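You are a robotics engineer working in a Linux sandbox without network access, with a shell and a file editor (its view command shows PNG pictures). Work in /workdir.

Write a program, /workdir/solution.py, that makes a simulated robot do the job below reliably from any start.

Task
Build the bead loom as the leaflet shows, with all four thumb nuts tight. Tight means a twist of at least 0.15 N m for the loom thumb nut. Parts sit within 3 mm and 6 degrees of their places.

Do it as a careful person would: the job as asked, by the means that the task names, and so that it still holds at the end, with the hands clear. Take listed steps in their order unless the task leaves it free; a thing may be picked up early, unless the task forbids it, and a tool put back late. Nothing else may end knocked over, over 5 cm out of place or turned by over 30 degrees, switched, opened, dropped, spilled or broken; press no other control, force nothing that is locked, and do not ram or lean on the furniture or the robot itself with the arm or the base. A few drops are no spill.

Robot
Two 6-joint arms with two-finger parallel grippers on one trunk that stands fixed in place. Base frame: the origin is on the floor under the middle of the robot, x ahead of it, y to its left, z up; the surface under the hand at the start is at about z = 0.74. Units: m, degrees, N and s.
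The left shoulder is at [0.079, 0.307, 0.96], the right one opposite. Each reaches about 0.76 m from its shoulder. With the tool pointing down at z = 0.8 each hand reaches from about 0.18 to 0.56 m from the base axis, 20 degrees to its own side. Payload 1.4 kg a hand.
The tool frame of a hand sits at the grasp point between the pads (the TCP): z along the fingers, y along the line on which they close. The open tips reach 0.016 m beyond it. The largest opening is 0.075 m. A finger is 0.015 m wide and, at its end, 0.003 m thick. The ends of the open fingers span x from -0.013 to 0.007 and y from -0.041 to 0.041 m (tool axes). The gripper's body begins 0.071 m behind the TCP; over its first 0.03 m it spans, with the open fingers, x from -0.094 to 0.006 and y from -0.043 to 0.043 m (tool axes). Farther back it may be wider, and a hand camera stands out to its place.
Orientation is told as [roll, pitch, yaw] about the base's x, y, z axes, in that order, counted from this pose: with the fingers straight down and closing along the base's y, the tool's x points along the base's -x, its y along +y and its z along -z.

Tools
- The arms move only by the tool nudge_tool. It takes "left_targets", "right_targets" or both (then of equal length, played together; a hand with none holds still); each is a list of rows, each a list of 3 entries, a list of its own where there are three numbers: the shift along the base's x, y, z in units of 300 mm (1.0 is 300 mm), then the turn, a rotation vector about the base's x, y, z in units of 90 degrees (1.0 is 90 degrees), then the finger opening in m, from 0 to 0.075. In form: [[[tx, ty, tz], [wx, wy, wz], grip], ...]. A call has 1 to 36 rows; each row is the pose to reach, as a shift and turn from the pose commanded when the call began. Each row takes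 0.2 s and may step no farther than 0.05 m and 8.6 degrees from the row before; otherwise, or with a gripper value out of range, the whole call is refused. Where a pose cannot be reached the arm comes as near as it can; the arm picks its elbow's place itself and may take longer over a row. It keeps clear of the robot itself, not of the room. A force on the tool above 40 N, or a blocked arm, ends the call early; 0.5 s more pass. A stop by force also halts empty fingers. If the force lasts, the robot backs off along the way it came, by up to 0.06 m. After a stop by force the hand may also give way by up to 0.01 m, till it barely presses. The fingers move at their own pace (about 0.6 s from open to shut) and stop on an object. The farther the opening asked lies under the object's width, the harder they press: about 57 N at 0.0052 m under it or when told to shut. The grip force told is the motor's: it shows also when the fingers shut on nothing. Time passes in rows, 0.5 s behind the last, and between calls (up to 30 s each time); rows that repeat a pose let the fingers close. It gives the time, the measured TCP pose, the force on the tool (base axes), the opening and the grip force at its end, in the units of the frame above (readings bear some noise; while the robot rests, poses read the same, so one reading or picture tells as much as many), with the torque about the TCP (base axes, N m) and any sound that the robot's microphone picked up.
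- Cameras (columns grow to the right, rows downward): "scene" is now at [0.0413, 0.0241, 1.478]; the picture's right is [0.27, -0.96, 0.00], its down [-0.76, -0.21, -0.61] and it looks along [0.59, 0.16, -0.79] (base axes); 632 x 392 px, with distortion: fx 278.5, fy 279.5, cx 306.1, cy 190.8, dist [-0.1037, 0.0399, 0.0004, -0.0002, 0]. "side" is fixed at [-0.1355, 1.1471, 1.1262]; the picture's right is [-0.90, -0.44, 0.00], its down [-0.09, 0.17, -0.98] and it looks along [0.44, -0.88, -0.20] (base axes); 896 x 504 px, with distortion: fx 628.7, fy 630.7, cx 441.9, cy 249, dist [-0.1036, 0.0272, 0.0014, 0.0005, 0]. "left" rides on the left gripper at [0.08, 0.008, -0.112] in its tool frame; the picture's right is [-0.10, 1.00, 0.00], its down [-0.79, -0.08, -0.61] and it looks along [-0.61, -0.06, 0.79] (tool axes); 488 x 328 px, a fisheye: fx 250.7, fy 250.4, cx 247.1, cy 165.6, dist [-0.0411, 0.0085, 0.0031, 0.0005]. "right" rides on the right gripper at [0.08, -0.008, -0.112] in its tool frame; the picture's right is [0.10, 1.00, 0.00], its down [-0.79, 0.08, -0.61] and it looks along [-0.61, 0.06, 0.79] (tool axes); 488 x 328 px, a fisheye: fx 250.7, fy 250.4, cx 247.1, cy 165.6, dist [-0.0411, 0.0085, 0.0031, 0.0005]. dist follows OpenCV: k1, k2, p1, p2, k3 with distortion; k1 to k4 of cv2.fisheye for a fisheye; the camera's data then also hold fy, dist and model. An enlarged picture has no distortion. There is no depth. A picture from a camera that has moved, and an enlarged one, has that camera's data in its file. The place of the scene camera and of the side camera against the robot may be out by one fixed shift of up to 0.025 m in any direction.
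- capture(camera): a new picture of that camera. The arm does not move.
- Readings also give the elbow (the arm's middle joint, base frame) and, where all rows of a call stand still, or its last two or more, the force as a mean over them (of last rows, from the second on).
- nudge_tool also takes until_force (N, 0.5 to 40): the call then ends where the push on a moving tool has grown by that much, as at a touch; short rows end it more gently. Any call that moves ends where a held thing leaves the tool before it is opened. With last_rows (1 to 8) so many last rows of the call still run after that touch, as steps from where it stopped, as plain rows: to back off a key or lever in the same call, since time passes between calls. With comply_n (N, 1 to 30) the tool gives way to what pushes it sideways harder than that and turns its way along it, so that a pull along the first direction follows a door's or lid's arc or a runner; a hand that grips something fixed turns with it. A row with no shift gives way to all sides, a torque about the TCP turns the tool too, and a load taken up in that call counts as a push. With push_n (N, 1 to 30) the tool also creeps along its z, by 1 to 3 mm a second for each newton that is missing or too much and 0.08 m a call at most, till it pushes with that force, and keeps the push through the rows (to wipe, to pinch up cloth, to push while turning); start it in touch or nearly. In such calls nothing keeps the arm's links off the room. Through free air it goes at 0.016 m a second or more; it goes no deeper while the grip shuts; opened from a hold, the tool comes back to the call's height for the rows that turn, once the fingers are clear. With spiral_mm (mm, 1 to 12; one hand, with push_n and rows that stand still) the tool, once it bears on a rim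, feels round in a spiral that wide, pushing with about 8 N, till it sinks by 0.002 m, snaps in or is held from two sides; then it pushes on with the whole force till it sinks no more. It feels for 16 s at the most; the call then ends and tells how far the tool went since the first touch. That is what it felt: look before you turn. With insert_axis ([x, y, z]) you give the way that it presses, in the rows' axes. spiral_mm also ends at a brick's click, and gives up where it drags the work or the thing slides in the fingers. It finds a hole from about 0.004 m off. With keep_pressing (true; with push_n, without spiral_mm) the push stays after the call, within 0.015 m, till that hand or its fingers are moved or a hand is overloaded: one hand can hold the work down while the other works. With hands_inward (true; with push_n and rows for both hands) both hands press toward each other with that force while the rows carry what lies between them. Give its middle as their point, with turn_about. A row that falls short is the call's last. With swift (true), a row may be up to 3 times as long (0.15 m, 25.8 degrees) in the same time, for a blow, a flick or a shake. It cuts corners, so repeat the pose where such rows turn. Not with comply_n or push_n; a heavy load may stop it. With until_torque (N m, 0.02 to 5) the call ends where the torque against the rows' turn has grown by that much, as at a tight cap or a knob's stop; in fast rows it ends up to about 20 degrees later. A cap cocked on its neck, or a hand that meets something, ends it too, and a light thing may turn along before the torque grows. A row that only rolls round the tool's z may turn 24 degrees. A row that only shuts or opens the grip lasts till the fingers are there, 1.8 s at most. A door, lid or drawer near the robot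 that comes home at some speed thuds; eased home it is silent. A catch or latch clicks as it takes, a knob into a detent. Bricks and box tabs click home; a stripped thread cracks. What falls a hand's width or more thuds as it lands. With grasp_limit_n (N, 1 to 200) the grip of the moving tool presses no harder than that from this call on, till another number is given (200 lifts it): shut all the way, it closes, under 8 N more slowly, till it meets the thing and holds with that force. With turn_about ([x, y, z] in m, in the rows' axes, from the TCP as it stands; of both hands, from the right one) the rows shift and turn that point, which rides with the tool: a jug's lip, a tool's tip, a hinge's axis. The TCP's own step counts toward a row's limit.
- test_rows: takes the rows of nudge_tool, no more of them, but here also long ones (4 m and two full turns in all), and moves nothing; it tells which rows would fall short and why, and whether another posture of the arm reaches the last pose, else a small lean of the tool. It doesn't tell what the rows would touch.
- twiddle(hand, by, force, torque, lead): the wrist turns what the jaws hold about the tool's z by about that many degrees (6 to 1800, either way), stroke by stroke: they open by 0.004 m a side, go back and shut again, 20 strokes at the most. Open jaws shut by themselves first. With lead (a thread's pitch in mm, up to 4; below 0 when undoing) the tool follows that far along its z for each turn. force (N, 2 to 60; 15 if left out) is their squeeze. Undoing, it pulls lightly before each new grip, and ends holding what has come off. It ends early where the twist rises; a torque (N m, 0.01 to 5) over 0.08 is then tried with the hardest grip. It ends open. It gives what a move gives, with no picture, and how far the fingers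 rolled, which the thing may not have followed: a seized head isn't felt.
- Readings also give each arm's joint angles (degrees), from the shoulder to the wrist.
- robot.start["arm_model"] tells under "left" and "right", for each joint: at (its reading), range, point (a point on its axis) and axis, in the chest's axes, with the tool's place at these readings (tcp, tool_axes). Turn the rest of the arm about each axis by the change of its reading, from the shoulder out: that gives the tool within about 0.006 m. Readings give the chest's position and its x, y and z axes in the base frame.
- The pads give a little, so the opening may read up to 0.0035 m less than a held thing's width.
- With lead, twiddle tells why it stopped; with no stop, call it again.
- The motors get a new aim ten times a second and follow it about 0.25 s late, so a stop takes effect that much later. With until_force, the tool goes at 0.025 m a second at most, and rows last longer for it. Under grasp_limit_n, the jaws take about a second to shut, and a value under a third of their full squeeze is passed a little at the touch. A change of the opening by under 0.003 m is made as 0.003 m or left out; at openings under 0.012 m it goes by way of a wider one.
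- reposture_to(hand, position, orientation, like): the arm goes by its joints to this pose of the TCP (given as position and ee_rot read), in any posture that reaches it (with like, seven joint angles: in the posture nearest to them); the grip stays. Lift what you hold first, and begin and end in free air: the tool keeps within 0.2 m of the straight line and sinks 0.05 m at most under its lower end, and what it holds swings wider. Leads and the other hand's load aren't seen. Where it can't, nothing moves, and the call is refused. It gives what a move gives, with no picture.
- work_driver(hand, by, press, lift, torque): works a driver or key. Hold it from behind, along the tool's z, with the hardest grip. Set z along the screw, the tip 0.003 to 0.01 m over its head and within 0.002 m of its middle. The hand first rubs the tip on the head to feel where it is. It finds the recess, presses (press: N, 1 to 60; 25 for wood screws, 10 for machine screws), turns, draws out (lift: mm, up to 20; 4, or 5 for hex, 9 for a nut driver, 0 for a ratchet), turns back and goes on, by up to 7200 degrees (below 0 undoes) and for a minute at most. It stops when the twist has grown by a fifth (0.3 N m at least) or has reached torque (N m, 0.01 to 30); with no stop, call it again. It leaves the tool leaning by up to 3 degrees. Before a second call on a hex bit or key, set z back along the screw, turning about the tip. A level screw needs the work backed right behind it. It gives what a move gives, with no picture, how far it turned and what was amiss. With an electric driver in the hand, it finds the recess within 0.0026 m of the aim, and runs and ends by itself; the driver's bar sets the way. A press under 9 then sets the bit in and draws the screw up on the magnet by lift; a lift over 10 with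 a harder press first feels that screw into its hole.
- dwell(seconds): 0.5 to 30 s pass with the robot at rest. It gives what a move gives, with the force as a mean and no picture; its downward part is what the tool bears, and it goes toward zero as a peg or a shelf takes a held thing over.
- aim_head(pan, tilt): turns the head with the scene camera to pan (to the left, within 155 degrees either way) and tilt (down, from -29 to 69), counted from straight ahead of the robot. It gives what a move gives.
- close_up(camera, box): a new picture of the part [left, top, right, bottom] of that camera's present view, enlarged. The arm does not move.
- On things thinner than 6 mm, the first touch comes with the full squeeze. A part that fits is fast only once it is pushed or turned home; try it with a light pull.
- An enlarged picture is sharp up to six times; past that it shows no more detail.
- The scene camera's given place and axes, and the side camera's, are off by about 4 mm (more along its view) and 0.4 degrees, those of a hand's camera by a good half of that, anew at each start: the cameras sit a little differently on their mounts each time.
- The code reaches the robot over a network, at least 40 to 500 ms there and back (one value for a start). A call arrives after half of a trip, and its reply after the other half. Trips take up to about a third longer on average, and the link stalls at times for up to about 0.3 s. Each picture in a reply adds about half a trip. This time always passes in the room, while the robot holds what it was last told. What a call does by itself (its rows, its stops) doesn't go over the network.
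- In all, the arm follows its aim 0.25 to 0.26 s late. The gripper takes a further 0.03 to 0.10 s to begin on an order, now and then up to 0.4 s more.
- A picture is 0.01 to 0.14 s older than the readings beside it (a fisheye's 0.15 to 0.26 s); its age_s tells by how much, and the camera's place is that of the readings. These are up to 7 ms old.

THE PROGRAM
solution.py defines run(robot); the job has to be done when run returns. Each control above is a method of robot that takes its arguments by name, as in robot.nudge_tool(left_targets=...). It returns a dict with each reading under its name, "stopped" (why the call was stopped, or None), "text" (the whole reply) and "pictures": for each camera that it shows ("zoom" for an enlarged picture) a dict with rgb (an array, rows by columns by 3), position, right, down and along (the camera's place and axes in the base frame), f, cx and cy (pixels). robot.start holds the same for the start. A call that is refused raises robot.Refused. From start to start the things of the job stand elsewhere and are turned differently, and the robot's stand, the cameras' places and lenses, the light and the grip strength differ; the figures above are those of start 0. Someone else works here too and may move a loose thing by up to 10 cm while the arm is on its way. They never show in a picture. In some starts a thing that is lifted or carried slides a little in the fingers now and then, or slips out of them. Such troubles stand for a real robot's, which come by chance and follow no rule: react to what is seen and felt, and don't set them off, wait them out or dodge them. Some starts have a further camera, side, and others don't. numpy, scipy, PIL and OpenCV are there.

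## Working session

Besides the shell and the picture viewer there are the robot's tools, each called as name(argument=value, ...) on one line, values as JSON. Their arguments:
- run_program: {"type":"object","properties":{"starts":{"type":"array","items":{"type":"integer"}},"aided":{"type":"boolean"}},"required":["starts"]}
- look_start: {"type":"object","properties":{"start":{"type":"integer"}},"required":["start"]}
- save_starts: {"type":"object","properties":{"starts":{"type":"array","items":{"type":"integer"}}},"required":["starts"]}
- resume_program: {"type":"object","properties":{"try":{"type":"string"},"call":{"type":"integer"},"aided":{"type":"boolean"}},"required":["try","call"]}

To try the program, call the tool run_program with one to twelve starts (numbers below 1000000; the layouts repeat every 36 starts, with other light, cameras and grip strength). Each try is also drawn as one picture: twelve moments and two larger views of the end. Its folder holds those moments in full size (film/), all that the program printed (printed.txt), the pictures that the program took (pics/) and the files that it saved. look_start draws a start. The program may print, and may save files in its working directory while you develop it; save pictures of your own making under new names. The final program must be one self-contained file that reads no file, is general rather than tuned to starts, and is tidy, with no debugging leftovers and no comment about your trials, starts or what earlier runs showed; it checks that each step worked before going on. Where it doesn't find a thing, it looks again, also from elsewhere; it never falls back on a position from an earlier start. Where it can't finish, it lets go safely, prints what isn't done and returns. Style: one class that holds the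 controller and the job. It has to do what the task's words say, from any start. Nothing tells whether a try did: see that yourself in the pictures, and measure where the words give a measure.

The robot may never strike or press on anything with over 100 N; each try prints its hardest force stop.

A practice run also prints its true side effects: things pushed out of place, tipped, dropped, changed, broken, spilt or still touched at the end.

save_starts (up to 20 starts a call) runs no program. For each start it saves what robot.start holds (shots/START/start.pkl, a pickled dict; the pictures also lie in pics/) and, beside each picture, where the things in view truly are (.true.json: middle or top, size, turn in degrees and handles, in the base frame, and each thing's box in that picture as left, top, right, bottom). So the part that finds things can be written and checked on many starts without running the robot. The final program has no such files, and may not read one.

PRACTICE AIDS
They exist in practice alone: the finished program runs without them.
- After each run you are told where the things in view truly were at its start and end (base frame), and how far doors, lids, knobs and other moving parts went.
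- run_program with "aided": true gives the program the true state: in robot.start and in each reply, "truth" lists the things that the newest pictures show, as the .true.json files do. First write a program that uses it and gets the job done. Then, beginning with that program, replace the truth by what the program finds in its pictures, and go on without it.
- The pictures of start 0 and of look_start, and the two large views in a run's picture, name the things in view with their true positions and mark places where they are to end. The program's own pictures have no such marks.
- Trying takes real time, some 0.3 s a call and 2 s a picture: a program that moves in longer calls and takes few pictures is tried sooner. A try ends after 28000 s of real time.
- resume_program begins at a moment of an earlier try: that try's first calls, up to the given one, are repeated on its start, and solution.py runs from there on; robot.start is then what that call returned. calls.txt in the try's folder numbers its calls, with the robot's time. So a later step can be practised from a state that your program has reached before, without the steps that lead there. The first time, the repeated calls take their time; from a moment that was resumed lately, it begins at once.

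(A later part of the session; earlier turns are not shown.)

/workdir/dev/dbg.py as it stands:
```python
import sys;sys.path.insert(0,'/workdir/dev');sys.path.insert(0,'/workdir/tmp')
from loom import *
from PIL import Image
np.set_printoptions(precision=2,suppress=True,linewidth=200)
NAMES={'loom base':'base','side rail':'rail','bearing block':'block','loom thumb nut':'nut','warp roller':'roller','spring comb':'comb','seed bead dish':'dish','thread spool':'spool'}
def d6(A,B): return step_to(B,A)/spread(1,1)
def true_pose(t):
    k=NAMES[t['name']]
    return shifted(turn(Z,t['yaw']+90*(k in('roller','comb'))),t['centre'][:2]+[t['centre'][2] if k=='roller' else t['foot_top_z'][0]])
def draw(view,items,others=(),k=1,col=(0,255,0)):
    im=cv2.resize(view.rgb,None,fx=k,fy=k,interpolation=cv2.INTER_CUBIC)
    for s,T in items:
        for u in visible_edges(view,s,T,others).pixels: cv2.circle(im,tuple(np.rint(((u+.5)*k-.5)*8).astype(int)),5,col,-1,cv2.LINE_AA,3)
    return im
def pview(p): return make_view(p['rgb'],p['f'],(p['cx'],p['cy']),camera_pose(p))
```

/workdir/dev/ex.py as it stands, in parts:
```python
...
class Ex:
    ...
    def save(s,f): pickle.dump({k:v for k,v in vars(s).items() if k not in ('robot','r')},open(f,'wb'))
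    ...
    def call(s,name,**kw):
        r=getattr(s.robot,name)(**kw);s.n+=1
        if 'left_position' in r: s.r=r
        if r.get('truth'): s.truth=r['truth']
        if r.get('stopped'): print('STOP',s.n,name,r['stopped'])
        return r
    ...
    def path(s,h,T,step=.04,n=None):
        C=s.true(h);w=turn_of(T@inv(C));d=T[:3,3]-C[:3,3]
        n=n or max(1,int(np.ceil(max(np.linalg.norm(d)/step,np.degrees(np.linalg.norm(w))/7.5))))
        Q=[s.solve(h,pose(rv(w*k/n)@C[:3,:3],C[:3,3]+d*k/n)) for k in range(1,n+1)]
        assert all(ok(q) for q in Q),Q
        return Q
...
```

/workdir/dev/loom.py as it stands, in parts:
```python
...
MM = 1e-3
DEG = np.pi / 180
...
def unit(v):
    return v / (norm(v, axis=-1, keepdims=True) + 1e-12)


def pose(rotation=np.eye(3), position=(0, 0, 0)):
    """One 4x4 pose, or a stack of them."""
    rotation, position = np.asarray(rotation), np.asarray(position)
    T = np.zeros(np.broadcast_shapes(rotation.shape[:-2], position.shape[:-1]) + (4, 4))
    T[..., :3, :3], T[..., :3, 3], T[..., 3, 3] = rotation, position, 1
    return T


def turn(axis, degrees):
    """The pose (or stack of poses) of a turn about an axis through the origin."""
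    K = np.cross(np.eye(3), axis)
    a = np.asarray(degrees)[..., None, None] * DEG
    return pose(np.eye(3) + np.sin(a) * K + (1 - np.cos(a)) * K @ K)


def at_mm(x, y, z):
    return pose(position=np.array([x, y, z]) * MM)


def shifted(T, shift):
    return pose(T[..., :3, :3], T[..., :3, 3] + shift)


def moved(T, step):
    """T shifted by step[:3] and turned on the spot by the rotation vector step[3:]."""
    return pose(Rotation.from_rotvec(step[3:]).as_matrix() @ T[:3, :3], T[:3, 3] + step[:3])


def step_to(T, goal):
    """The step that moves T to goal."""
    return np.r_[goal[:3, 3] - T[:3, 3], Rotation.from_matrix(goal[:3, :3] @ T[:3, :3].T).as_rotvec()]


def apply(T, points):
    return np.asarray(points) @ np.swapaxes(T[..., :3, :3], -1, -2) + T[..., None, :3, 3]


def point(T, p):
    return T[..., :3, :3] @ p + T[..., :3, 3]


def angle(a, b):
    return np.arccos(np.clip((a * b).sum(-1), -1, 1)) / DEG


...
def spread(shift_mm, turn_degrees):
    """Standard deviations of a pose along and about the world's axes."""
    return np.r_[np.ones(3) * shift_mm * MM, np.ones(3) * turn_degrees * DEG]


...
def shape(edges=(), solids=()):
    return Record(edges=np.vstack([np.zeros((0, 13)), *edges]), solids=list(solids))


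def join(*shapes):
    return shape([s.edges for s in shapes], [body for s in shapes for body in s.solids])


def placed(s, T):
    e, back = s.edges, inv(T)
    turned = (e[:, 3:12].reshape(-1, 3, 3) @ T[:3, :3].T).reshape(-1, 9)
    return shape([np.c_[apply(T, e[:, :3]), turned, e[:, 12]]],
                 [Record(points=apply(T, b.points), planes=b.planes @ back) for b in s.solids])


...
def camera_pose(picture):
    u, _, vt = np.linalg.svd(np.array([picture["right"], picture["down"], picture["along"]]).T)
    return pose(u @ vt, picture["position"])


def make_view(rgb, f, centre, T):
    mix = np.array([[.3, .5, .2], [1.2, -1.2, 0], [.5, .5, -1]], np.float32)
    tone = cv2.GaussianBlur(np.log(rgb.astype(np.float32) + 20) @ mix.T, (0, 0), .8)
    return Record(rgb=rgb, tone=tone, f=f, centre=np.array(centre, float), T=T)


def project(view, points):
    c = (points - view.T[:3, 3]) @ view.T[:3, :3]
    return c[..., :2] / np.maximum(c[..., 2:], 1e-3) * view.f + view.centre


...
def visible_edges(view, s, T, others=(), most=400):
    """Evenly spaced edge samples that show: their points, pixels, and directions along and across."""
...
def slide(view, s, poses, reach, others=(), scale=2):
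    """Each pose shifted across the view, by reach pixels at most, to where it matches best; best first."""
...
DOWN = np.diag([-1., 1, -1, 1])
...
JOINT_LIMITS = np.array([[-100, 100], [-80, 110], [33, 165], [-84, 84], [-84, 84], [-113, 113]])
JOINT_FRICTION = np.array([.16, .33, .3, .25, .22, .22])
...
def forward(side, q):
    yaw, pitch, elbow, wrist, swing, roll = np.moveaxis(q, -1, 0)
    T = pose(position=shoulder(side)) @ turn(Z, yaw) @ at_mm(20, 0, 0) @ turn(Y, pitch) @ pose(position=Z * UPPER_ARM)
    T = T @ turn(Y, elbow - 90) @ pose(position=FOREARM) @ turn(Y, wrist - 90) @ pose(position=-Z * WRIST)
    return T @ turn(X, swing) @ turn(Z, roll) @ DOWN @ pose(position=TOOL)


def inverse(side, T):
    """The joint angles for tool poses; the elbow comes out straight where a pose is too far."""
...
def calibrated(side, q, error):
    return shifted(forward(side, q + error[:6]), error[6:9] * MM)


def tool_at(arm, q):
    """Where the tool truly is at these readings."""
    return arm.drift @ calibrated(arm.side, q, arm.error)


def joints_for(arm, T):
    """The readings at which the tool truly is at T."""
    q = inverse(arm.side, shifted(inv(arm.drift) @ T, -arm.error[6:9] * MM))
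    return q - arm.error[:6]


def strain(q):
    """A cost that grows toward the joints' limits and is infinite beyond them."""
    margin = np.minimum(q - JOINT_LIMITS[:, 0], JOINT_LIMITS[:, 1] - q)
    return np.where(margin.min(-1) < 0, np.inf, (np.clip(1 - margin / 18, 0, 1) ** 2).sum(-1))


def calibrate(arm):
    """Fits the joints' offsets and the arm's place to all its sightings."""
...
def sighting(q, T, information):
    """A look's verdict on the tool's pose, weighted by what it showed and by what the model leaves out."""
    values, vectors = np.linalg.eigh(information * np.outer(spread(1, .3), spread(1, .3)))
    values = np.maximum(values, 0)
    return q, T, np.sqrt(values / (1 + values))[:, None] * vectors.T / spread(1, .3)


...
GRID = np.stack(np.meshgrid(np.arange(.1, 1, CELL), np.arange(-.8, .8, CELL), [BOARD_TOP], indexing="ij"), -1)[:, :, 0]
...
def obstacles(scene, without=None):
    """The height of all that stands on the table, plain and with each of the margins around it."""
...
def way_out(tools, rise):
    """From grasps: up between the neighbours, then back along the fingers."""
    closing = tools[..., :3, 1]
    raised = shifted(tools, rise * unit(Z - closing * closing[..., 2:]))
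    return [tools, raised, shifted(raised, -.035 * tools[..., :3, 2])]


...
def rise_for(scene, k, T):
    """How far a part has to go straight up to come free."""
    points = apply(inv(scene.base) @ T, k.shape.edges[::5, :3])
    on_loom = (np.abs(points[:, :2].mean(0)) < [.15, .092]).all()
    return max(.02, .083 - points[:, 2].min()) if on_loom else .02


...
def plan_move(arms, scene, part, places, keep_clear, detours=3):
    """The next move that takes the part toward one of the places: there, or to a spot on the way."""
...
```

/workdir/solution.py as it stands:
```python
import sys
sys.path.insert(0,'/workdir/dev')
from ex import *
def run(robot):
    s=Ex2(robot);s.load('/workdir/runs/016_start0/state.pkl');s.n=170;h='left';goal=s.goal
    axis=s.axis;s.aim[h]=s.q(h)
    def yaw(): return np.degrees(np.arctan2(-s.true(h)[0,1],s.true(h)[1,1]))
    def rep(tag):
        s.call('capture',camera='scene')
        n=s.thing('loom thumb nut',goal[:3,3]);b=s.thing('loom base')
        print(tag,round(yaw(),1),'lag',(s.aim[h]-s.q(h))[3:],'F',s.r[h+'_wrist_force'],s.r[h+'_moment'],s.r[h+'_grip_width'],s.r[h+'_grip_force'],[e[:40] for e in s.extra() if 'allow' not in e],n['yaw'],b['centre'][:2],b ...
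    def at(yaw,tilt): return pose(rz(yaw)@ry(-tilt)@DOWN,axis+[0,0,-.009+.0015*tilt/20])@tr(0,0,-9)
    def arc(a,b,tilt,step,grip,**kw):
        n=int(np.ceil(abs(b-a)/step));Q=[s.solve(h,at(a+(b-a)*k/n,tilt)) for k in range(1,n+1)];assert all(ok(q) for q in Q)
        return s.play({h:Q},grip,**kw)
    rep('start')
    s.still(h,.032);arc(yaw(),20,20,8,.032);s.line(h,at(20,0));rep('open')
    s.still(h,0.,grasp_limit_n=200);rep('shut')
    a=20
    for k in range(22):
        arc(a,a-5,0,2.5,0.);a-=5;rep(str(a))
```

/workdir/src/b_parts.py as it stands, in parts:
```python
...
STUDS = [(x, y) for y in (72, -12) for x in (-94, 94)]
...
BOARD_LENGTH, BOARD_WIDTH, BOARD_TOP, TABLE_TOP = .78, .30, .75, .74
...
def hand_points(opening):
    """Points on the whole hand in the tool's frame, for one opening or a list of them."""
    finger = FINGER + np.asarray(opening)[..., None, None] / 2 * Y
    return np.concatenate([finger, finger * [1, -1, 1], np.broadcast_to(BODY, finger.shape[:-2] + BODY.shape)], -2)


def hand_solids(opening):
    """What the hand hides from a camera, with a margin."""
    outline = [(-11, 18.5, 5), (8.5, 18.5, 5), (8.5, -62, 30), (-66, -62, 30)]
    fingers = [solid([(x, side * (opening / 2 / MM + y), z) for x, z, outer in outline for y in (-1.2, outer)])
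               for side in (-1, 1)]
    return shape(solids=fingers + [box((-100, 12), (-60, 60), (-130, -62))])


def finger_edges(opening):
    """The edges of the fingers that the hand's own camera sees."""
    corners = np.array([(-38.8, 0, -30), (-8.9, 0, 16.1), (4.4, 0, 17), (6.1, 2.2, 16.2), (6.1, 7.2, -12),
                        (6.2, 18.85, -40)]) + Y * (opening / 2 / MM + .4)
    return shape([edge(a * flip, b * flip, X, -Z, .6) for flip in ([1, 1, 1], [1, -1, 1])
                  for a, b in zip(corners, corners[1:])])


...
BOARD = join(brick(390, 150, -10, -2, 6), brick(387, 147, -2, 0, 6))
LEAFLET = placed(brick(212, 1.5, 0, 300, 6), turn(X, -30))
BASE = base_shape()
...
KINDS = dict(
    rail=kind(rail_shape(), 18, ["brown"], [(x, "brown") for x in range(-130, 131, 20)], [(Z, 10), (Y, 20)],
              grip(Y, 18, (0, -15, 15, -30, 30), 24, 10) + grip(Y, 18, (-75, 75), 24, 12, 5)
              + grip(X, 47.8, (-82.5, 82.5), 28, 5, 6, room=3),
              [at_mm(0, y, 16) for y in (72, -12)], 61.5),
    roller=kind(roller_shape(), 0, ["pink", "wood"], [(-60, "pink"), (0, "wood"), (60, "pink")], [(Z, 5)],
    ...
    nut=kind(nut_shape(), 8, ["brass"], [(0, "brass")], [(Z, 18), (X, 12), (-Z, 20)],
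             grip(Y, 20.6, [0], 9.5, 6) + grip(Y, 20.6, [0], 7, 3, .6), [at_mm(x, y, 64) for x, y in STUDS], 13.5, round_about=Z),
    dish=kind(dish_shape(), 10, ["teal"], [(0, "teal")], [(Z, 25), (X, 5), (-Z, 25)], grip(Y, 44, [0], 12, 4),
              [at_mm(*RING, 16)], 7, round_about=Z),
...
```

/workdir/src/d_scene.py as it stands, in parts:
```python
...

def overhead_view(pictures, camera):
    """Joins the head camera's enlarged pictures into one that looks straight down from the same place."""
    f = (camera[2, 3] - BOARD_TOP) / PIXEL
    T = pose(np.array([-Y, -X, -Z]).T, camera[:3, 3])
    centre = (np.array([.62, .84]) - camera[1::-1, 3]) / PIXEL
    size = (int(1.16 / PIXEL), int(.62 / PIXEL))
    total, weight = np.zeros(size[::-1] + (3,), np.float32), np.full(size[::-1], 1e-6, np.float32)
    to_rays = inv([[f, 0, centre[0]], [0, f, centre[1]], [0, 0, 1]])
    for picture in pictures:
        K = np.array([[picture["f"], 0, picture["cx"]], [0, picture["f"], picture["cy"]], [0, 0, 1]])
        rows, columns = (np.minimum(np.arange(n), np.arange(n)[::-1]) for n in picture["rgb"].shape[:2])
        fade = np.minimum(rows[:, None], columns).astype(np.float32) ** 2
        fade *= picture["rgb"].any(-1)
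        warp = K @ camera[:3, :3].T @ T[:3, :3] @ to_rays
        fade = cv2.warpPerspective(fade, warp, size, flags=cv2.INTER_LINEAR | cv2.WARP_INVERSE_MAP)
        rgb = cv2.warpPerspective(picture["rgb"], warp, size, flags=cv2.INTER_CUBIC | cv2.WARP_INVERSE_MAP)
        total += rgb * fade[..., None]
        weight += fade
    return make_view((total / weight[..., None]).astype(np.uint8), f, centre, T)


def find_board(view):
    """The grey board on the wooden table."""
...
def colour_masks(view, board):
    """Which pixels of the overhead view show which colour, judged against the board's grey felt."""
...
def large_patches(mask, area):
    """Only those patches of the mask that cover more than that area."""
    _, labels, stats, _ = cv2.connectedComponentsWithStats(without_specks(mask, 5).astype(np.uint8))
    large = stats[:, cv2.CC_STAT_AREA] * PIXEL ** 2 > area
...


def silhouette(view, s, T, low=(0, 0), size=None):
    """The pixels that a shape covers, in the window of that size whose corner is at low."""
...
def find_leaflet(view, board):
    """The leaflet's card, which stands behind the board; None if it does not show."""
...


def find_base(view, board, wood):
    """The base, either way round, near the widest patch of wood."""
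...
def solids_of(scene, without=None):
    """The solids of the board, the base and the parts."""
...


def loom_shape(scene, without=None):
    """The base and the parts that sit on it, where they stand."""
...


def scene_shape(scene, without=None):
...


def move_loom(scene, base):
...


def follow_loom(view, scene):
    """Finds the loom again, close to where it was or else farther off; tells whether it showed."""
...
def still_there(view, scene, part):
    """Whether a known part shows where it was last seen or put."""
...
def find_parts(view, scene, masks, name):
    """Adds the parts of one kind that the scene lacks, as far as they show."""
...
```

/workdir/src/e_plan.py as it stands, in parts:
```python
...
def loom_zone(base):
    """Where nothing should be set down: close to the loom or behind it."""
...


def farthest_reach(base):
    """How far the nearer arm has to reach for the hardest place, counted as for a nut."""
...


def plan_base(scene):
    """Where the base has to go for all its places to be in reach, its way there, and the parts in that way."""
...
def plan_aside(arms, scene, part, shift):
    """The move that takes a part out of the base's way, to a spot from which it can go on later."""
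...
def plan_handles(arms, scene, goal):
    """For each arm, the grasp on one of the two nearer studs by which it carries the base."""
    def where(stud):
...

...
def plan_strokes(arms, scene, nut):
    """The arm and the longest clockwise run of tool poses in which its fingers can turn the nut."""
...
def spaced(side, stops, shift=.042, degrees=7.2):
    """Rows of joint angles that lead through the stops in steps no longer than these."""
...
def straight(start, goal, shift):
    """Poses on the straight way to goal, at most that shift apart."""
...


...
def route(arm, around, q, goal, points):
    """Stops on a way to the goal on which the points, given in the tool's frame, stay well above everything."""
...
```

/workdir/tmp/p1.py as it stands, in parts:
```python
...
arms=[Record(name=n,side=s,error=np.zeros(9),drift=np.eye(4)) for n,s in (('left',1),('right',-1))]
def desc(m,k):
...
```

```bash
cd /workdir; python3 - <<'E'
s=open('src/b_parts.py').read()
s=s.replace("grip(Y, 20.6, [0], 7, 3, .6), [at_mm(x, y, 64) for x, y in STUDS], 13.5, round_about=Z),","grip(Y, 20.6, [0], 7, 3, .6),\n             [at_mm(x, y, 64) for x, y in STUDS], 13.5, round_about=Z),")
open('src/b_parts.py','w').write(s)
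s=open('src/d_scene.py').read()
s=s.replace('''def overhead_view(pictures, camera):''','''def box_around(picture, points):
    """The part of the head camera's picture that shows these points."""
    c = apply(inv(camera_pose(picture)), points)
    flat = c[:, :2] / c[:, 2:]
    r2 = (flat ** 2).sum(1, keepdims=True)
    pixels = flat * (1 + picture["dist"][0] * r2 + picture["dist"][1] * r2 ** 2) * picture["f"] + [picture["cx"], picture["cy"]]
    return np.clip(np.r_[pixels.min(0), pixels.max(0)], 0, picture["rgb"].shape[1::-1] * 2).tolist()


def overhead_view(pictures, camera):''')
s=s.rstrip()+'''


def first_scene(pictures):
    """The board, the leaflet and the base, and the head camera's pose corrected so that the board lies level."""
    head = camera_pose(pictures[0])
    seen = find_board(overhead_view(pictures, head))
    board = shifted(turn(Z, np.arctan2(seen.T[1, 0], seen.T[0, 0]) / DEG), [*seen.T[:2, 3], BOARD_TOP])
    head = board @ inv(seen.T) @ head
    view = overhead_view(pictures, head)
    masks = colour_masks(view, board)
    scene = Record(head=head, board=board, leaflet=find_leaflet(view, board), parts=[])
    cloth = large_patches(masks["brass"], .002)
    scene.foreign = cloth if scene.leaflet is None else cloth | silhouette(view, LEAFLET, scene.leaflet)
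    scene.cloth, scene.table = (cv2.remap(mask.astype(np.uint8), project(view, GRID).astype(np.float32), None,
                                          cv2.INTER_NEAREST) > 0 for mask in (cloth, masks["table"]))
    base = find_base(view, board, masks["wood"] & ~scene.foreign)
    scene.base = base.T
    return scene if min(seen.score, base.score) > .25 else None


def update_scene(view, scene):
    """Drops the parts that have left their places, and adds those that show anew."""
    scene.parts = [part for part in scene.parts if still_there(view, scene, part)]
    masks = colour_masks(view, scene.board)
    for name in ("rail", "roller", "dish", "spool", "comb", "block", "nut"):
        find_parts(view, scene, masks, name)


'''
open('src/d_scene.py','w').write(s)
E
cat > src/f_robot.py <<'E'
# ----------------------------------------------------------------------------------- controller

TILES = [[(x, y, BOARD_TOP) for x in xs for y in ys]
         for xs in ((.25, .53), (.49, .8)) for ys in ((-.48, -.1), (-.14, .24), (.2, .58))]
WIDE, NEAR, CLOSE, FINGERS = [90, 0, 400, 190], [120, 0, 370, 200], [150, 20, 340, 200], [160, 90, 334, 250]
THREAD = .005  # how far a nut has to be screwed down after it meets the thread


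def attitude(position, yaw, tilt=0):
    return shifted(turn(Z, yaw) @ turn(Y, -tilt) @ DOWN, position)


class LoomBuilder:
    """Surveys the table, does the next step of the leaflet, and starts over until the loom is complete.

    A step that goes wrong raises RuntimeError; the hands then let go and the step is planned afresh.
    """

    def __init__(self, robot):
        self.robot, self.reading = robot, robot.start
        self.scene = self.tiles = None
        self.arms = [Record(name=name, side=side, error=np.zeros(9), drift=np.eye(4), sightings=[], mishaps=[],
                            opening=.075, load=None) for name, side in (("left", 1), ("right", -1))]
        for arm in self.arms:
            arm.aim = self.joints(arm)
            arm.mount = arm.given_mount = inv(self.read_tool(arm)) @ camera_pose(self.reading["pictures"][arm.name])

    # ---- readings

    def call(self, control, **arguments):
        reply = getattr(self.robot, control)(**arguments)
        if "left_position" in reply:
            self.reading = reply
        return reply

    def read_tool(self, arm):
        rotation = Rotation.from_euler("xyz", self.reading[arm.name + "_ee_rot"], degrees=True).as_matrix()
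        return pose(rotation, self.reading[arm.name + "_position"]) @ DOWN

    def joints(self, arm):
        return inverse(arm.side, self.read_tool(arm))

    def tool(self, arm):
        return tool_at(arm, self.joints(arm))

    def width(self, arm):
        return self.reading[arm.name + "_grip_width"]

    # ---- moving

    def play(self, paths, **options):
        """Leads arms through rows of joint angles, aiming ahead by each joint's friction; tells of a stop."""
        aims = []
        for arm, rows in paths:
            at, aim = self.joints(arm), [arm.aim]
            for q in [*rows, rows[-1]]:
                going = np.abs(q - at) > .06
                aim.append(np.where(going, q + JOINT_FRICTION * np.sign(q - at),
                                    np.clip(aim[-1], q - JOINT_FRICTION, q + JOINT_FRICTION)))
                at = np.where(going, q, at)
            aims.append((arm, np.array(aim)))
        for first in range(0, len(paths[0][1]) + 1, 36):
            targets = {}
            for arm, aim in aims:
                poses = forward(arm.side, aim[first:first + 37])
                steps = [step_to(poses[0], T) for T in poses[1:]]
                targets[arm.name + "_targets"] = [[(step[:3] / .3).tolist(), (step[3:] / DEG / 90).tolist(), arm.opening]
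                                                  for step in steps]
            stopped = self.call("nudge_tool", **targets, **options)["stopped"]
            for arm, aim in aims:
                arm.aim = self.joints(arm) if stopped else aim[first:first + 37][-1]
                self.check_load(arm)
            if stopped and not any(name.startswith("until") for name in options):
                raise RuntimeError(f"a move was stopped: {stopped}")
            if stopped:
                return True
        return False

    def follow(self, arm, rows, **options):
        """Plays rows in free air, and learns from where the arm comes to rest."""
        self.play([(arm, rows)], **options)
        q = self.joints(arm)
        arm.aim = q + np.clip(arm.aim + .7 * (q - rows[-1]) - q, -1.6 * JOINT_FRICTION, 1.6 * JOINT_FRICTION)

    def rows_to(self, arm, goal, shift):
        return spaced(arm.side, [self.joints(arm), *joints_for(arm, straight(self.tool(arm), goal, shift))])

    def line(self, arm, goal):
        self.follow(arm, self.rows_to(arm, goal, .025))

    def settle(self, arm, goal, tolerance=.7):
        """Goes to goal, and corrects until the tool is within tolerance (mm) of it."""
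        for _ in range(5):
            if norm(step_to(self.tool(arm), goal) / spread(tolerance, tolerance)) < 1:
                break
            self.line(arm, goal)

    def feel(self, arm, goal, force=8):
        """Goes straight toward goal until something is in the way; gives the distance that is left."""
        way = goal[:3, 3] - self.tool(arm)[:3, 3]
        left, way = norm(way), unit(way)
        for _ in range(5):
            stopped = self.play([(arm, self.rows_to(arm, goal, .005))], until_force=force)
            before, left = left, (goal[:3, 3] - self.tool(arm)[:3, 3]) @ way
            if not stopped or left < .004 or before - left < .0015:
                break
            goal = shifted(self.tool(arm), left * way)
        return left

    def travel(self, arm, goal):
        """Goes to goal by a way over the top of things."""
        points = hand_points(max(arm.opening, self.width(arm)))
        if arm.load is not None:
            edges = KINDS[arm.load.part.kind].shape.edges
            points = np.vstack([points, apply(arm.load.T, edges[::len(edges) // 150 + 1, :3])])
        stops = [self.joints(arm), joints_for(arm, goal)]
        if self.scene is not None:
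            stops = route(arm, obstacles(self.scene, arm.load and arm.load.part), stops[0], goal, points)
        arm.drift = np.eye(4)
        self.follow(arm, spaced(arm.side, [*stops[:-1], joints_for(arm, goal)]))

    def park(self, arm):
        """Takes the arm out of the head camera's view."""
        goal = attitude([.19, .5, 1], 45) if arm.side > 0 else attitude([.22, -.42, 1], -30)
        if norm(step_to(self.tool(arm), goal)[:3]) > .04:
            self.travel(arm, goal)

    def grip(self, arms, opening, **options):
        for arm in arms:
            arm.opening = float(np.clip(opening, 0, .075))
        self.call("nudge_tool", **{arm.name + "_targets": [[[0, 0, 0], [0, 0, 0], arm.opening]] for arm in arms}, **options)

    def back_away(self, arm, rise=.02):
        way = [T for tools in way_out(self.tool(arm), rise)[1:] for T in [tools]]
        poses = np.vstack([straight(self.tool(arm), way[0], .012), straight(*way, .025)])
        self.follow(arm, spaced(arm.side, [self.joints(arm), *joints_for(arm, poses)]))

    def check_load(self, arm):
        if arm.load is not None and self.width(arm) < arm.load.width - .005:
            part, arm.load = arm.load.part, None
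            self.scene.parts = [other for other in self.scene.parts if other is not part]
            raise RuntimeError(f"the {part.kind} left the fingers")

    # ---- looking

    def zoom(self, camera, window):
        return self.call("close_up", camera=camera, box=window)["pictures"]["zoom"]

    def look(self, arm, window):
        picture = self.zoom(arm.name, window)
        q = inverse(arm.side, camera_pose(picture) @ inv(arm.given_mount))
        view = make_view(picture["rgb"], picture["f"], (picture["cx"], picture["cy"]), tool_at(arm, q) @ arm.mount)
        view.q, view.hand = q, hand_solids(self.width(arm))
        return view

    def screens(self, arm, view):
        """The solids of the hand and of what it holds."""
        held = [] if arm.load is None else [placed(KINDS[arm.load.part.kind].shape, arm.load.T)]
        return placed(join(view.hand, *held), tool_at(arm, view.q)).solids

    def take_bearings(self, arm, view, s, doubt=(4, 1.5), reach=20, tilts=(0,)):
        """Corrects the tool's pose by where a shape of known place shows; tells whether it showed."""
        tool, screens = tool_at(arm, view.q), self.screens(arm, view)
        pivot = pose(position=tool[:3, 3])
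        s, deviation = placed(s, inv(pivot)), spread(*doubt)
        trials = [pivot @ turn(X, a) @ turn(Y, b) @ turn(Z, c) for a in tilts for b in tilts for c in tilts]
        starts = [pivot] + [T for _, T in slide(view, s, trials, reach, screens)[:3]]
        found = max((fit([view], s, pivot, deviation, screens, T) for T in starts), key=lambda result: result.gain)
        if found.score < .22:
            return False
        tool = pivot @ inv(found.T) @ tool
        arm.sightings.append(sighting(view.q, tool, found.information - np.diag(deviation ** -2.)))
        calibrate(arm)
        arm.drift = tool @ inv(calibrated(arm.side, view.q, arm.error))
        view.T = tool @ arm.mount
        return True

    def find_near(self, arm, view, part):
        """The part's pose in a hand camera's view, if it is within some millimetres of the expected one."""
        k, others = KINDS[part.kind], solids_of(self.scene, part) + self.screens(arm, view)
        starts = [part.T, slide(view, k.shape, [part.T], 24, others)[0][1]]
        found = max((fit([view], k.shape, part.T, spread((3, 3, 1.2), (2.5, 2.5, 4)), others, T) for T in starts),
                    key=lambda result: result.gain)
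        if found.score < .25 or norm(point(found.T, k.middle) - point(part.T, k.middle)) > .009:
            raise RuntimeError(f"the {part.kind} is not where it was")
        return found.T

    def study_load(self, arm, s):
        """Looks how the part lies in the fingers, and how the tool stands to the shape."""
        load, view = arm.load, self.look(arm, NEAR)
        k = KINDS[load.part.kind]
        own, held = Record(**{**vars(view), "T": arm.mount}), placed(k.shape, load.T)
        matches = slide(own, held, turn(Y, np.arange(-24, 25, 3)), 50, view.hand.solids)
        found = max((fit([own], held, np.eye(4), spread((2.5, .5, 2), (.7, 2.5, .7)), view.hand.solids, T)
                     for T in [np.eye(4)] + [T for _, T in matches[:2]]), key=lambda result: result.gain)
        if found.score < .22:
            raise RuntimeError(f"the {load.part.kind} does not lie in the fingers as expected")
        load.T = found.T @ load.T
        if not self.take_bearings(arm, view, s):
            raise RuntimeError("the hand camera does not show what is expected")

    def find_mount(self, arm):
        """Finds where the hand's camera sits against the fingers."""
        self.grip([arm], .04)
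        view = self.look(arm, FINGERS)
        grey = np.log(view.rgb.astype(np.float32) + 20).mean(2)
        grey = np.clip(grey - np.percentile(grey, 15), .25, .8).astype(np.float32)
        view.T, view.tone = arm.given_mount, cv2.GaussianBlur(np.dstack([grey, 0 * grey, 0 * grey]), (0, 0), .8)
        fingers = finger_edges(self.width(arm))
        found = fit([view], fingers, np.eye(4), spread(3, .3), start=slide(view, fingers, [np.eye(4)], 30)[0][1])
        if found.score > .2:
            arm.mount = inv(found.T) @ arm.given_mount

    def calibrate_arm(self, arm):
        """Looks at the table from postures as unlike as those of the job."""
        y = self.scene.base[1, 3]
        for x, out, z, yaw, tilt in ((.46, .08, .93, -25, 15), (.46, .14, .9, -85, 0), (.43, .2, .9, 55, 0),
                                     (.54, .12, .89, -15, 38), (.42, 0, .89, -20, 5)):
            self.travel(arm, attitude([x, y + arm.side * out, z], arm.side * yaw, tilt))
            rough = len(arm.sightings) < 2
            self.take_bearings(arm, self.look(arm, WIDE), scene_shape(self.scene), (20, 4) if rough else (8, 2.5), 40,
                               (-4, 0, 4) if rough else (0,))
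        self.park(arm)
        if len(arm.sightings) < 3:
            raise RuntimeError(f"the {arm.name} hand's camera does not show the table as expected")

    def survey(self):
        """Brings the scene up to date from the head camera; at first, also calibrates the arms."""
        for arm in self.arms:
            self.park(arm)
        if self.tiles is None:
            self.call("aim_head", pan=3, tilt=56)
            picture = self.call("capture", camera="scene")["pictures"]["scene"]
            self.tiles = [box_around(picture, corners) for corners in TILES]
        pictures = [self.zoom("scene", tile) for tile in self.tiles]
        self.scene = self.scene or first_scene(pictures)
        view = self.scene and overhead_view(pictures, self.scene.head)
        if not view or not follow_loom(view, self.scene):
            raise RuntimeError("the base does not show")
        update_scene(view, self.scene)
        for arm in self.arms:
            if len(arm.sightings) < 3:
                self.find_mount(arm)
                self.calibrate_arm(arm)

    # ---- handling parts

    def pick(self, part, move):
        arm, k = move.arm, KINDS[part.kind]
        grasp, width, rise = k.grasps.tools[move.grasp], k.grasps.widths[move.grasp], rise_for(self.scene, k, part.T)
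        arm.opening = float(move.opening)
        self.travel(arm, way_out(move.start @ grasp, rise)[2])
        view = self.look(arm, NEAR)
        if not self.take_bearings(arm, view, scene_shape(self.scene)):
            raise RuntimeError("the hand camera does not show what is expected")
        start = self.find_near(arm, view, part) @ inv(part.T) @ move.start
        way = way_out(start @ grasp, rise)
        arm.mishaps.append(way[0])
        self.settle(arm, way[1], 1.2)
        if self.feel(arm, way[0]) > .004:
            raise RuntimeError(f"the fingers met something on their way to the {part.kind}")
        self.settle(arm, way[0], 1.8)
        slip = step_to(np.eye(4), inv(self.tool(arm)) @ way[0]) * [1, 0, 1, 0, 1, 0]
        self.grip([arm], 0, grasp_limit_n=30 if k is KINDS["dish"] else 200)
        if not -.0045 < self.width(arm) - width < .002:
            raise RuntimeError(f"the fingers did not close on the {part.kind} as expected")
        arm.load = Record(part=part, T=moved(np.eye(4), slip) @ inv(grasp), width=self.width(arm), home=way)
        self.line(arm, way[1])

    def release(self, arm, room):
        arm.load = None
        self.grip([arm], self.width(arm) + .001 + 2 * room)
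        self.back_away(arm)

    def set_down(self, arm, goal):
        """Puts the load down on a free spot."""
        part, world = arm.load.part, scene_shape(self.scene, arm.load.part)
        self.travel(arm, shifted(goal, .025 * Z) @ inv(arm.load.T))
        self.study_load(arm, world)
        self.line(arm, shifted(goal, .012 * Z) @ inv(arm.load.T))
        if self.feel(arm, shifted(goal, -.0015 * Z) @ inv(arm.load.T), 6) > .008:
            raise RuntimeError(f"the {part.kind} met something on its way down")
        part.T = goal
        self.release(arm, .007)

    def seat(self, arm, goal, place, room):
        """Lines the load up over its place on the loom, lowers it, and lets go once it is seen to sit."""
        part, loom, up = arm.load.part, loom_shape(self.scene), self.scene.base[:3, 2]
        k = KINDS[part.kind]
        spare = THREAD * (k is KINDS["nut"])

        def tool_for(height):
            return shifted(goal, up * height) @ inv(arm.load.T)

        def height():
            return (point(self.tool(arm) @ arm.load.T, k.middle) - point(goal, k.middle)) @ up - spare

        self.travel(arm, tool_for(k.entry + .018))
        self.study_load(arm, loom)
        for _ in range(4):
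            if not np.isfinite(strain(joints_for(arm, tool_for(spare)) * .97 + JOINT_LIMITS.mean(1) * .03)):
                break
            self.line(arm, tool_for(k.entry + .005))
            self.study_load(arm, loom)
            self.settle(arm, tool_for(k.entry + .003))
            self.feel(arm, tool_for(spare - .003))
            if height() > .003:
                self.search_hole(arm, up)
                self.feel(arm, shifted(self.tool(arm), -up * max(height() + .003, MM)))
            self.study_load(arm, loom)
            if height() < .003:
                part.T, part.place = shifted(goal, up * spare), place
                return self.release(arm, room)
            self.line(arm, shifted(self.tool(arm), up * (k.entry + .005 - spare - height())))
        raise RuntimeError(f"the {part.kind} does not go into its place")

    def search_hole(self, arm, up):
        self.call("nudge_tool", **{arm.name + "_targets": [[[0, 0, 0], [0, 0, 0], arm.opening]] * 2},
                  push_n=5, spiral_mm=3, insert_axis=(-up).tolist())
        arm.aim = self.joints(arm)
        self.check_load(arm)

    def carry(self, part, move):
        if not np.isfinite(move.cost):
            raise RuntimeError(f"there is no way to take the {part.kind}")
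        self.pick(part, move)
        if move.place is None:
            self.set_down(move.arm, move.goal)
        else:
            self.seat(move.arm, move.goal, move.place, .6 * KINDS[part.kind].grasps.rooms[move.grasp])
        move.arm.mishaps.pop()

    def let_go(self):
        """After a setback: puts any load back where it was taken from, opens the fingers and backs away."""
        for arm in self.arms:
            if arm.load is not None:
                home = arm.load.home
                self.line(arm, shifted(self.tool(arm), .02 * Z))
                self.travel(arm, home[1])
                self.feel(arm, home[0], 6)
            if self.tool(arm)[2, 3] < .87:
                self.release(arm, .006) if arm.opening == 0 else self.back_away(arm)

    # ---- the job

    def bring_base(self):
        """Clears the way, then carries the base by two studs to where both arms reach all its places."""
        scene, shift = self.scene, plan_base(self.scene)
        if shift.in_way:
            moves = [(part, plan_aside(self.arms, scene, part, shift)) for part in shift.in_way]
            return self.carry(*min(moves, key=lambda option: option[1].cost))
        handles = plan_handles(self.arms, scene, shift.goal)
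        if any(handle is None for handle in handles):
            raise RuntimeError("there is no way to take the base")
        for arm, handle in zip(self.arms, handles):
            way, arm.opening = way_out(handle, .03), STUD_OPENING
            self.travel(arm, way[2])
            if not self.take_bearings(arm, self.look(arm, NEAR), loom_shape(scene)):
                raise RuntimeError("the base is not where it was")
            self.line(arm, way[1])
            if self.feel(arm, way[0]) > .004:
                raise RuntimeError("the fingers met something on their way to a stud")
        self.grip(self.arms, 0, grasp_limit_n=200)
        if min(self.width(arm) for arm in self.arms) < .002:
            raise RuntimeError("the fingers missed a stud")
        start, end = shifted(scene.base, .004 * Z), shifted(shift.goal, .004 * Z)
        shifts = np.vstack([[start], straight(start, end, .012), [shift.goal]]) @ inv(scene.base)
        stopped = self.play([(arm, joints_for(arm, shifts @ self.tool(arm))) for arm in self.arms], until_force=25)
        move_loom(scene, shifted(shift.goal, (self.tool(self.arms[0]) - shifts[-1] @ handles[0])[:3, 3] * [1, 1, 0]))
        self.grip(self.arms, self.width(self.arms[0]) + .02)
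        for arm in self.arms:
            self.back_away(arm, .03)
        if stopped:
            raise RuntimeError("the base met something")

    def add_part(self, name, free):
        """Makes the best next move with a loose part of this kind; the far places are filled first."""
        scene, k = self.scene, KINDS[name]
        parts = [part for part in scene.parts if part.kind == name and part.place is None]
        if not parts:
            raise RuntimeError(f"no loose {name} shows")
        out = {place: (scene.base @ k.places[place])[0, 3] for place in free}
        places = [place for place in free if out[place] > max(out.values()) - .04]
        for detours in (0, 3):
            moves = [(part, plan_move(self.arms, scene, part, places, loom_zone(scene.base), detours)) for part in parts]
            part, move = min(moves, key=lambda option: option[1].cost)
            if move.cost < 5.5:
                break
        self.carry(part, move)

    def tighten(self, nut):
        """Screws a nut down stroke by stroke, until it resists the twist that counts as tight, with a reserve."""
        arm, tools = plan_strokes(self.arms, self.scene, nut)
        if len(tools) < 6:
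            raise RuntimeError("there is no room to turn a nut")
        loom, above = loom_shape(self.scene), shifted(tools, .018 * Z)
        marks, corrections = [len(tools) - 1, len(tools) // 2, 0], []
        arm.opening = NUT_OPENING
        self.travel(arm, shifted(above[-1], .012 * Z))
        for before, i in zip(marks[:1] + marks, marks):
            self.follow(arm, spaced(arm.side, [self.joints(arm), *joints_for(arm, above[i:before + 1][::-1][::-3][::-1])]))
            if not self.take_bearings(arm, self.look(arm, NEAR), loom):
                raise RuntimeError("the loom is not where it was")
            corrections.append(joints_for(arm, tools[i]))
        rows = joints_for(arm, tools)
        corrections = np.array(corrections) - rows[marks]
        rows += np.array([np.interp(np.arange(len(tools)), marks[::-1], column[::-1]) for column in corrections.T]).T
        if self.feel(arm, tools[0]) > .003:
            raise RuntimeError("the fingers met something on their way to a nut")
        firm = False
        for _ in range(4 + int(3200 / 5 / len(rows))):
            self.grip([arm], 0, grasp_limit_n=200 if firm else 45)
            if not .016 < self.width(arm) < .023:
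                raise RuntimeError("the fingers did not close on a nut as expected")
            if firm:
                stopped = self.play([(arm, spaced(arm.side, rows[:13], degrees=3))], until_torque=.22)
            else:
                stopped = self.play([(arm, rows[np.r_[1:len(rows) - 1:3, -1]])], until_torque=.15, swift=True)
            self.grip([arm], NUT_OPENING)
            if firm and stopped:
                nut.T, nut.tight = self.scene.base @ KINDS["nut"].places[nut.place], True
                break
            firm, reached = stopped, np.abs(rows - self.joints(arm)).sum(1).argmin()
            self.follow(arm, rows[np.r_[reached:0:-3, 0]], swift=True)
        self.back_away(arm)
        if not nut.tight:
            raise RuntimeError("a nut turns without getting tight")

    def undone(self):
        """The kinds that are not complete, in the leaflet's order, each with its free places."""
        parts = [] if self.scene is None else self.scene.parts
        kinds = []
        for name, k in KINDS.items():
            seated = [part for part in parts if part.kind == name and part.place is not None]
            free = [place for place in range(len(k.places)) if all(part.place != place for part in seated)]
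            if free or name == "nut" and not all(part.tight for part in seated):
                kinds.append((name, free))
        return kinds

    def advance(self):
        name, free = self.undone()[0]
        loose = [part for part in self.scene.parts if part.kind == "nut" and part.place is not None and not part.tight]
        if farthest_reach(self.scene.base) > .533 or self.scene.base[0, 3] < .41:
            self.bring_base()
        elif name == "nut" and loose:
            self.tighten(loose[0])
        else:
            self.add_part(name, free)

    def build(self):
        setbacks = 0
        for _ in range(70):
            try:
                self.let_go()
                self.survey()
                if not self.undone() or setbacks > 15:
                    break
                self.advance()
            except (RuntimeError, self.robot.Refused) as trouble:
                setbacks += 1
                print("Setback:", trouble)
        left = ", ".join(name + "s" * (len(KINDS[name].places) > 1) for name, _ in self.undone())
        print(f"Not done: {left}." if left else "The loom is built and its four nuts are tight.")


def run(robot):
    LoomBuilder(robot).build()
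E
cat > dev/debug.py <<'E'


# ============================================================ DEV ONLY
import pickle, time, os, traceback, json
from PIL import Image
np.set_printoptions(precision=1, suppress=True, linewidth=200)
_cfg = json.load(open('/workdir/dev/cfg.json'))
_fits = []
_fit = fit
def fit(views, s, expected, deviation, others=(), start=None, scatter=4.):
    r = _fit(views, s, expected, deviation, others, start, scatter)
    if hasattr(views[0], 'q'):
        _fits.append((Record(**vars(views[0])), s, expected, others, r))
    return r
def _draw(view, items, im=None, col=(0, 255, 0)):
    im = view.rgb.copy() if im is None else im
    for s, T, others in items:
        for u in visible_edges(view, s, T, others).pixels:
            cv2.circle(im, tuple(int(v) for v in np.rint(u * 8)), 5, col, -1, cv2.LINE_AA, 3)
    return im
def _d(A, B): return step_to(A, B) / spread(1, 1)
class Done(BaseException): pass
class Debug(LoomBuilder):
    n = 0; steps = 0; last = None
    def log(self, *a):
        with open('log.txt', 'a') as f: print(f'[{self.n}]', *a, file=f)
    def call(self, control, **kw):
        r = super().call(control, **kw); self.n += 1
        if r.get('truth'): self.truth = r['truth']
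        if r.get('stopped'): self.log('  stop', {k: v for k, v in kw.items() if 'targets' not in k}, r['stopped'][:60])
        if 'spiral_mm' in kw: self.log('  spiral', [l for l in r['text'].split('\n') if not l.startswith(('left_', 'right_', 'chest', 'head', 't:'))])
        return r
    def shot(self, tag, first):
        if not _fits: return ''
        groups = {}
        for f in _fits: groups.setdefault(id(f[1]), []).append(f)
        out = []; im = self.last[1] if self.last and self.last[0] == self.n else None
        for fs in groups.values():
            v, s, e, o, r = max(fs, key=lambda f: f[4].gain)
            im = _draw(v, [(s, r.T, o)], im, (0, 255, 0) if tag == 'world' else (255, 0, 0))
            out.append(f's{r.score:.2f} n{r.count:.0f} {_d(e, r.T)}')
        self.last = (self.n, im); Image.fromarray(im).save(f'v{self.n:04d}.jpg', quality=90); _fits.clear()
        self.log('  ' + tag, *out)
    def take_bearings(self, arm, view, *a, **k):
        self.shot('held', 0); ok = super().take_bearings(arm, view, *a, **k); self.shot('world', 0); return ok
    def find_near(self, *a):
        try: return super().find_near(*a)
        finally: self.shot('near', 0)
    def study_load(self, arm, s):
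        try: super().study_load(arm, s)
        finally: self.shot('held', 0)
    def find_mount(self, arm):
        super().find_mount(arm); self.shot('mount', 0)
    def calibrate_arm(self, arm):
        super().calibrate_arm(arm); self.log('error', arm.name, arm.error)
    def settle(self, arm, goal, *a):
        n = self.n; super().settle(arm, goal, *a); self.log('  settle', self.n - n, _d(goal, self.tool(arm)))
    def feel(self, arm, goal, *a):
        left = super().feel(arm, goal, *a)
        self.log('  feel', f'{left*1000:.1f}', _d(goal, self.tool(arm)), self.reading[arm.name + '_wrist_force']); return left
    def grip(self, arms, opening, **k):
        super().grip(arms, opening, **k)
        if opening == 0: self.log('  shut', [self.width(a) for a in arms])
    def play(self, paths, **k):
        r = super().play(paths, **k)
        if 'until_torque' in k:
            a = paths[0][0]; self.log('  stroke', k['until_torque'], int(np.abs(paths[0][1] - self.joints(a)).sum(1).argmin()), '/', len(paths[0][1]), self.reading[a.name + '_moment'], self.reading[a.name + '_wrist_force'])
        return r
    def carry(self, part, move):
        if np.isfinite(move.cost):
            k = KINDS[part.kind]; T = move.start @ k.grasps.tools[move.grasp]; G = move.goal @ k.grasps.tools[move.grasp]
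            self.log('CARRY', part.kind, part.T[:3, 3] * 1000, '->', move.place if move.place is not None else move.goal[:3, 3] * 1000, move.arm.name,
                     f'cost {move.cost:.1f} tilt {angle(T[:3,2],-Z):.0f} grasp', k.grasps.tools[move.grasp][:3, 3] * 1000, 'q', joints_for(move.arm, T).round(), joints_for(move.arm, G).round())
        super().carry(part, move)
    def bring_base(self):
        self.log('BASE', self.scene.base[:3, 3] * 1000); super().bring_base()
    def tighten(self, nut):
        self.log('TIGHTEN', nut.place); super().tighten(nut)
    def zoom(self, camera, window):
        p = super().zoom(camera, window)
        if camera == 'scene': self.pics = (getattr(self, 'pics', []) + [p])[-6:]
        return p
    def survey(self):
        if self.steps and getattr(self, 'resumed', False): self.resumed = False; return
        old = list(self.scene.parts) if self.scene else []
        super().survey(); S = self.scene; v = overhead_view(self.pics, S.head)
        Image.fromarray(_draw(v, [(BASE, S.base, solids_of(S)[len(BOARD.solids) + len(BASE.solids):])] + [(KINDS[p.kind].shape, p.T, solids_of(S, p)) for p in S.parts])).save(f's{self.n:04d}.jpg', quality=88)
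        self.log('SURVEY t', round(self.reading['t']), len(S.parts), 'base', S.base[:3, 3] * 1000, (Rotation.from_matrix(S.base[:3, :3]).as_euler('xyz', degrees=True)),
                 'gone', [(p.kind, p.place) for p in old if not any(p is q for q in S.parts)],
                 'new', [f'{p.kind}{p.T[:3,3]*1000}m{p.merit:.2f}' for p in S.parts if old and not any(p is q for q in old)])
        self.steps += 1
        pickle.dump({k: v for k, v in vars(self).items() if k not in ('robot', 'reading', 'pics', 'last')}, open(f'state{self.n}.pkl', 'wb'))
        if self.steps > _cfg.get('steps', 99) or self.troubles >= _cfg.get('troubles', 99): raise Done()
    troubles = 0
    def advance(self):
        try: super().advance()
        except Exception as e:
            self.troubles += 1
            self.log('SETBACK', repr(e)[:200])
            if not isinstance(e, RuntimeError): self.log(traceback.format_exc())
            raise
def run(robot):
    if robot.start.get('pictures') and robot.start['t'] == 0: d = Debug(robot)
    else:
        d = Debug.__new__(Debug); vars(d).update(pickle.load(open(_cfg['state'], 'rb')))
        d.robot, d.reading, d.resumed, d.steps, d.troubles = robot, robot.start, True, 1, 0
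        if 'left_position' not in d.reading: d.reading = robot.dwell(seconds=.5); d.n += 1
    try: d.build()
    except Done: pass
    print('calls', d.n, 't', d.reading['t'])
E
cat > build.py <<'E'
"""python3 build.py [final] [key=value ...]  -> dev/loom.py, solution.py"""
import glob,sys,json
s=''.join(open(f).read() for f in sorted(glob.glob('/workdir/src/*.py'))).rstrip()+'\n'
open('/workdir/dev/loom.py','w').write(s)
if 'final' in sys.argv: open('/workdir/solution.py','w').write(s)
elif 'debug' in sys.argv:
    cfg={k:(int(v) if v.isdigit() else v) for k,v in (a.split('=') for a in sys.argv[1:] if '=' in a)}
    open('/workdir/solution.py','w').write(s+open('/workdir/dev/debug.py').read().replace("json.load(open('/workdir/dev/cfg.json'))",repr(cfg)))
E
python3 build.py
cat > tmp/b1.py <<'E'
import sys,time;sys.path.insert(0,'tmp')
from p1 import *
for a in arms: a.mishaps=[]
for n in map(int,sys.argv[1:]):
    S=load(n);t0=time.time();b=plan_base(S);t1=time.time()
    out=[f'{n} {S.base[:2,3]*1000} -> {b.goal[:2,3]*1000} r{farthest_reach(b.goal):.3f} {t1-t0:.1f}s']
    for p in b.in_way:
        m=plan_aside(arms,S,p,b);out.append(p.kind+(' FAIL' if not np.isfinite(m.cost) else f' {desc(m,KINDS[p.kind])}{m.goal[:2,3]*1000}'))
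    S.parts=[p for p in S.parts if not any(p is q for q in b.in_way)]
    h=plan_handles(arms,S,b.goal);out.append(str([None if T is None else (round(angle(T[:3,2],-Z)),round(T[2,3],3)) for T in h]))
    S.base=b.goal
    S.parts=[Record(kind=k,T=S.base@P,place=i) for k in ('rail','roller','comb','block','nut') for i,P in enumerate(KINDS[k].places)]
    for p in S.parts[-4:]:
        a,T=plan_strokes(arms,S,p);out.append(f'{a.name[0]}{5*(len(T)-1)}/{angle(T[0][:3,2],-Z):.0f}')
    print(*out,f'{time.time()-t0:.0f}s',flush=True)
E
export OMP_NUM_THREADS=1 OPENBLAS_NUM_THREADS=1; (python3 tmp/b1.py 0 1 2 3 4 5 6 7 > tmp/o1.txt 2>&1 &  python3 tmp/b1.py 8 9 13 15 16 17 18 19 > tmp/o2.txt 2>&1; wait); cat tmp/o1.txt tmp/o2.txt
```

```text
import 2.4
0 [513. -18.] -> [435.   0.] r0.492 0.2s spool r0.0/t0[ 420. -460.] [(10, np.float64(0.805)), (10, np.float64(0.806))] l180/10 r180/10 l180/0 r180/0 3s
1 [513. -18.] -> [445.  10.] r0.505 0.2s dish l0.2/t0[460. 320.] [(10, np.float64(0.805)), (10, np.float64(0.805))] l185/15 r180/15 l185/0 r180/0 2s
2 [513. -18.] -> [435.   0.] r0.492 0.2s spool r0.0/t0[ 420. -460.] [(10, np.float64(0.805)), (10, np.float64(0.805))] l180/10 r180/10 l180/0 r180/0 3s
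3 [580.  21.] -> [455.   0.] r0.491 0.5s spool r0.2/t5[ 440. -420.] [(10, np.float64(0.806)), (15, np.float64(0.805))] r185/0 l185/0 r185/5 l185/5 3s
4 [513. -18.] -> [435.  20.] r0.501 0.2s [(10, np.float64(0.805)), (10, np.float64(0.806))] l185/10 r185/15 l185/0 r185/0 1s
5 [661.  74.] -> [475.  60.] r0.516 0.5s dish l0.4/t0[480. 420.] spool r0.5/t1[ 460. -360.] [(20, np.float64(0.806)), (35, np.float64(0.804))] r185/0 l185/0 r185/20 l185/5 4s
6 [613.  32.] -> [455.   0.] r0.510 0.2s dish l0.2/t0[520. 360.] spool r0.1/t5[ 460. -420.] nut l0.2/t0[500. 360.] [(25, np.float64(0.805)), (30, np.float64(0.804))] l170/20 r170/20 l185/5 r185/5 7s
7 [563. -18.] -> [435.   0.] r0.492 0.2s dish l0.3/t0[500. 320.] spool r0.0/t0[ 420. -460.] [(20, np.float64(0.805)), (20, np.float64(0.804))] l180/10 r180/10 l180/0 r180/0 4s
import 2.3
8 [613. -18.] -> [455.   0.] r0.510 0.2s dish l0.4/t0[440. 420.] spool r0.1/t1[ 460. -460.] nut l0.9/t25[440. 420.] [(30, np.float64(0.804)), (30, np.float64(0.805))] l170/20 r170/20 l185/5 r185/5 6s
9 [563.  32.] -> [455.   0.] r0.510 0.2s dish l0.1/t11[440. 360.] spool r0.0/t5[ 440. -420.] [(15, np.float64(0.805)), (25, np.float64(0.804))] l170/20 r170/20 l185/5 r185/5 4s
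13 [513.  32.] -> [435.   0.] r0.492 0.2s spool r0.0/t4[ 440. -420.] nut l0.0/t0[440. 360.] [(10, np.float64(0.806)), (15, np.float64(0.806))] l180/10 r180/10 l180/0 r180/0 5s
15 [613. -18.] -> [455.   0.] r0.510 0.2s spool r0.0/t1[ 440. -460.] [(30, np.float64(0.805)), (30, np.float64(0.804))] l170/20 r170/20 l185/5 r185/5 2s
16 [513. -18.] -> [445. -20.] r0.510 0.2s spool r0.0/t0[ 420. -460.] [(10, np.float64(0.805)), (10, np.float64(0.805))] l175/15 r185/10 l185/5 r185/5 3s
17 [520. -21.] -> [435. -30.] r0.505 0.2s spool r0.0/t0[ 420. -460.] [(15, np.float64(0.805)), (10, np.float64(0.805))] l185/15 r185/10 l185/0 r185/10 3s
18 [644.   8.] -> [485.   0.] r0.517 0.4s dish l0.3/t0[480. 320.] spool r0.4/t5[ 460. -420.] [(25, np.float64(0.805)), (25, np.float64(0.805))] r180/0 l180/0 r180/10 l180/10 4s
19 [513.  32.] -> [435.   0.] r0.492 0.2s spool r0.0/t4[ 440. -420.] [(10, np.float64(0.806)), (15, np.float64(0.805))] l180/10 r180/10 l180/0 r180/0 3s
```

```bash
cd /workdir; python3 build.py debug steps=8 troubles=2
```

```text
(no output)
```

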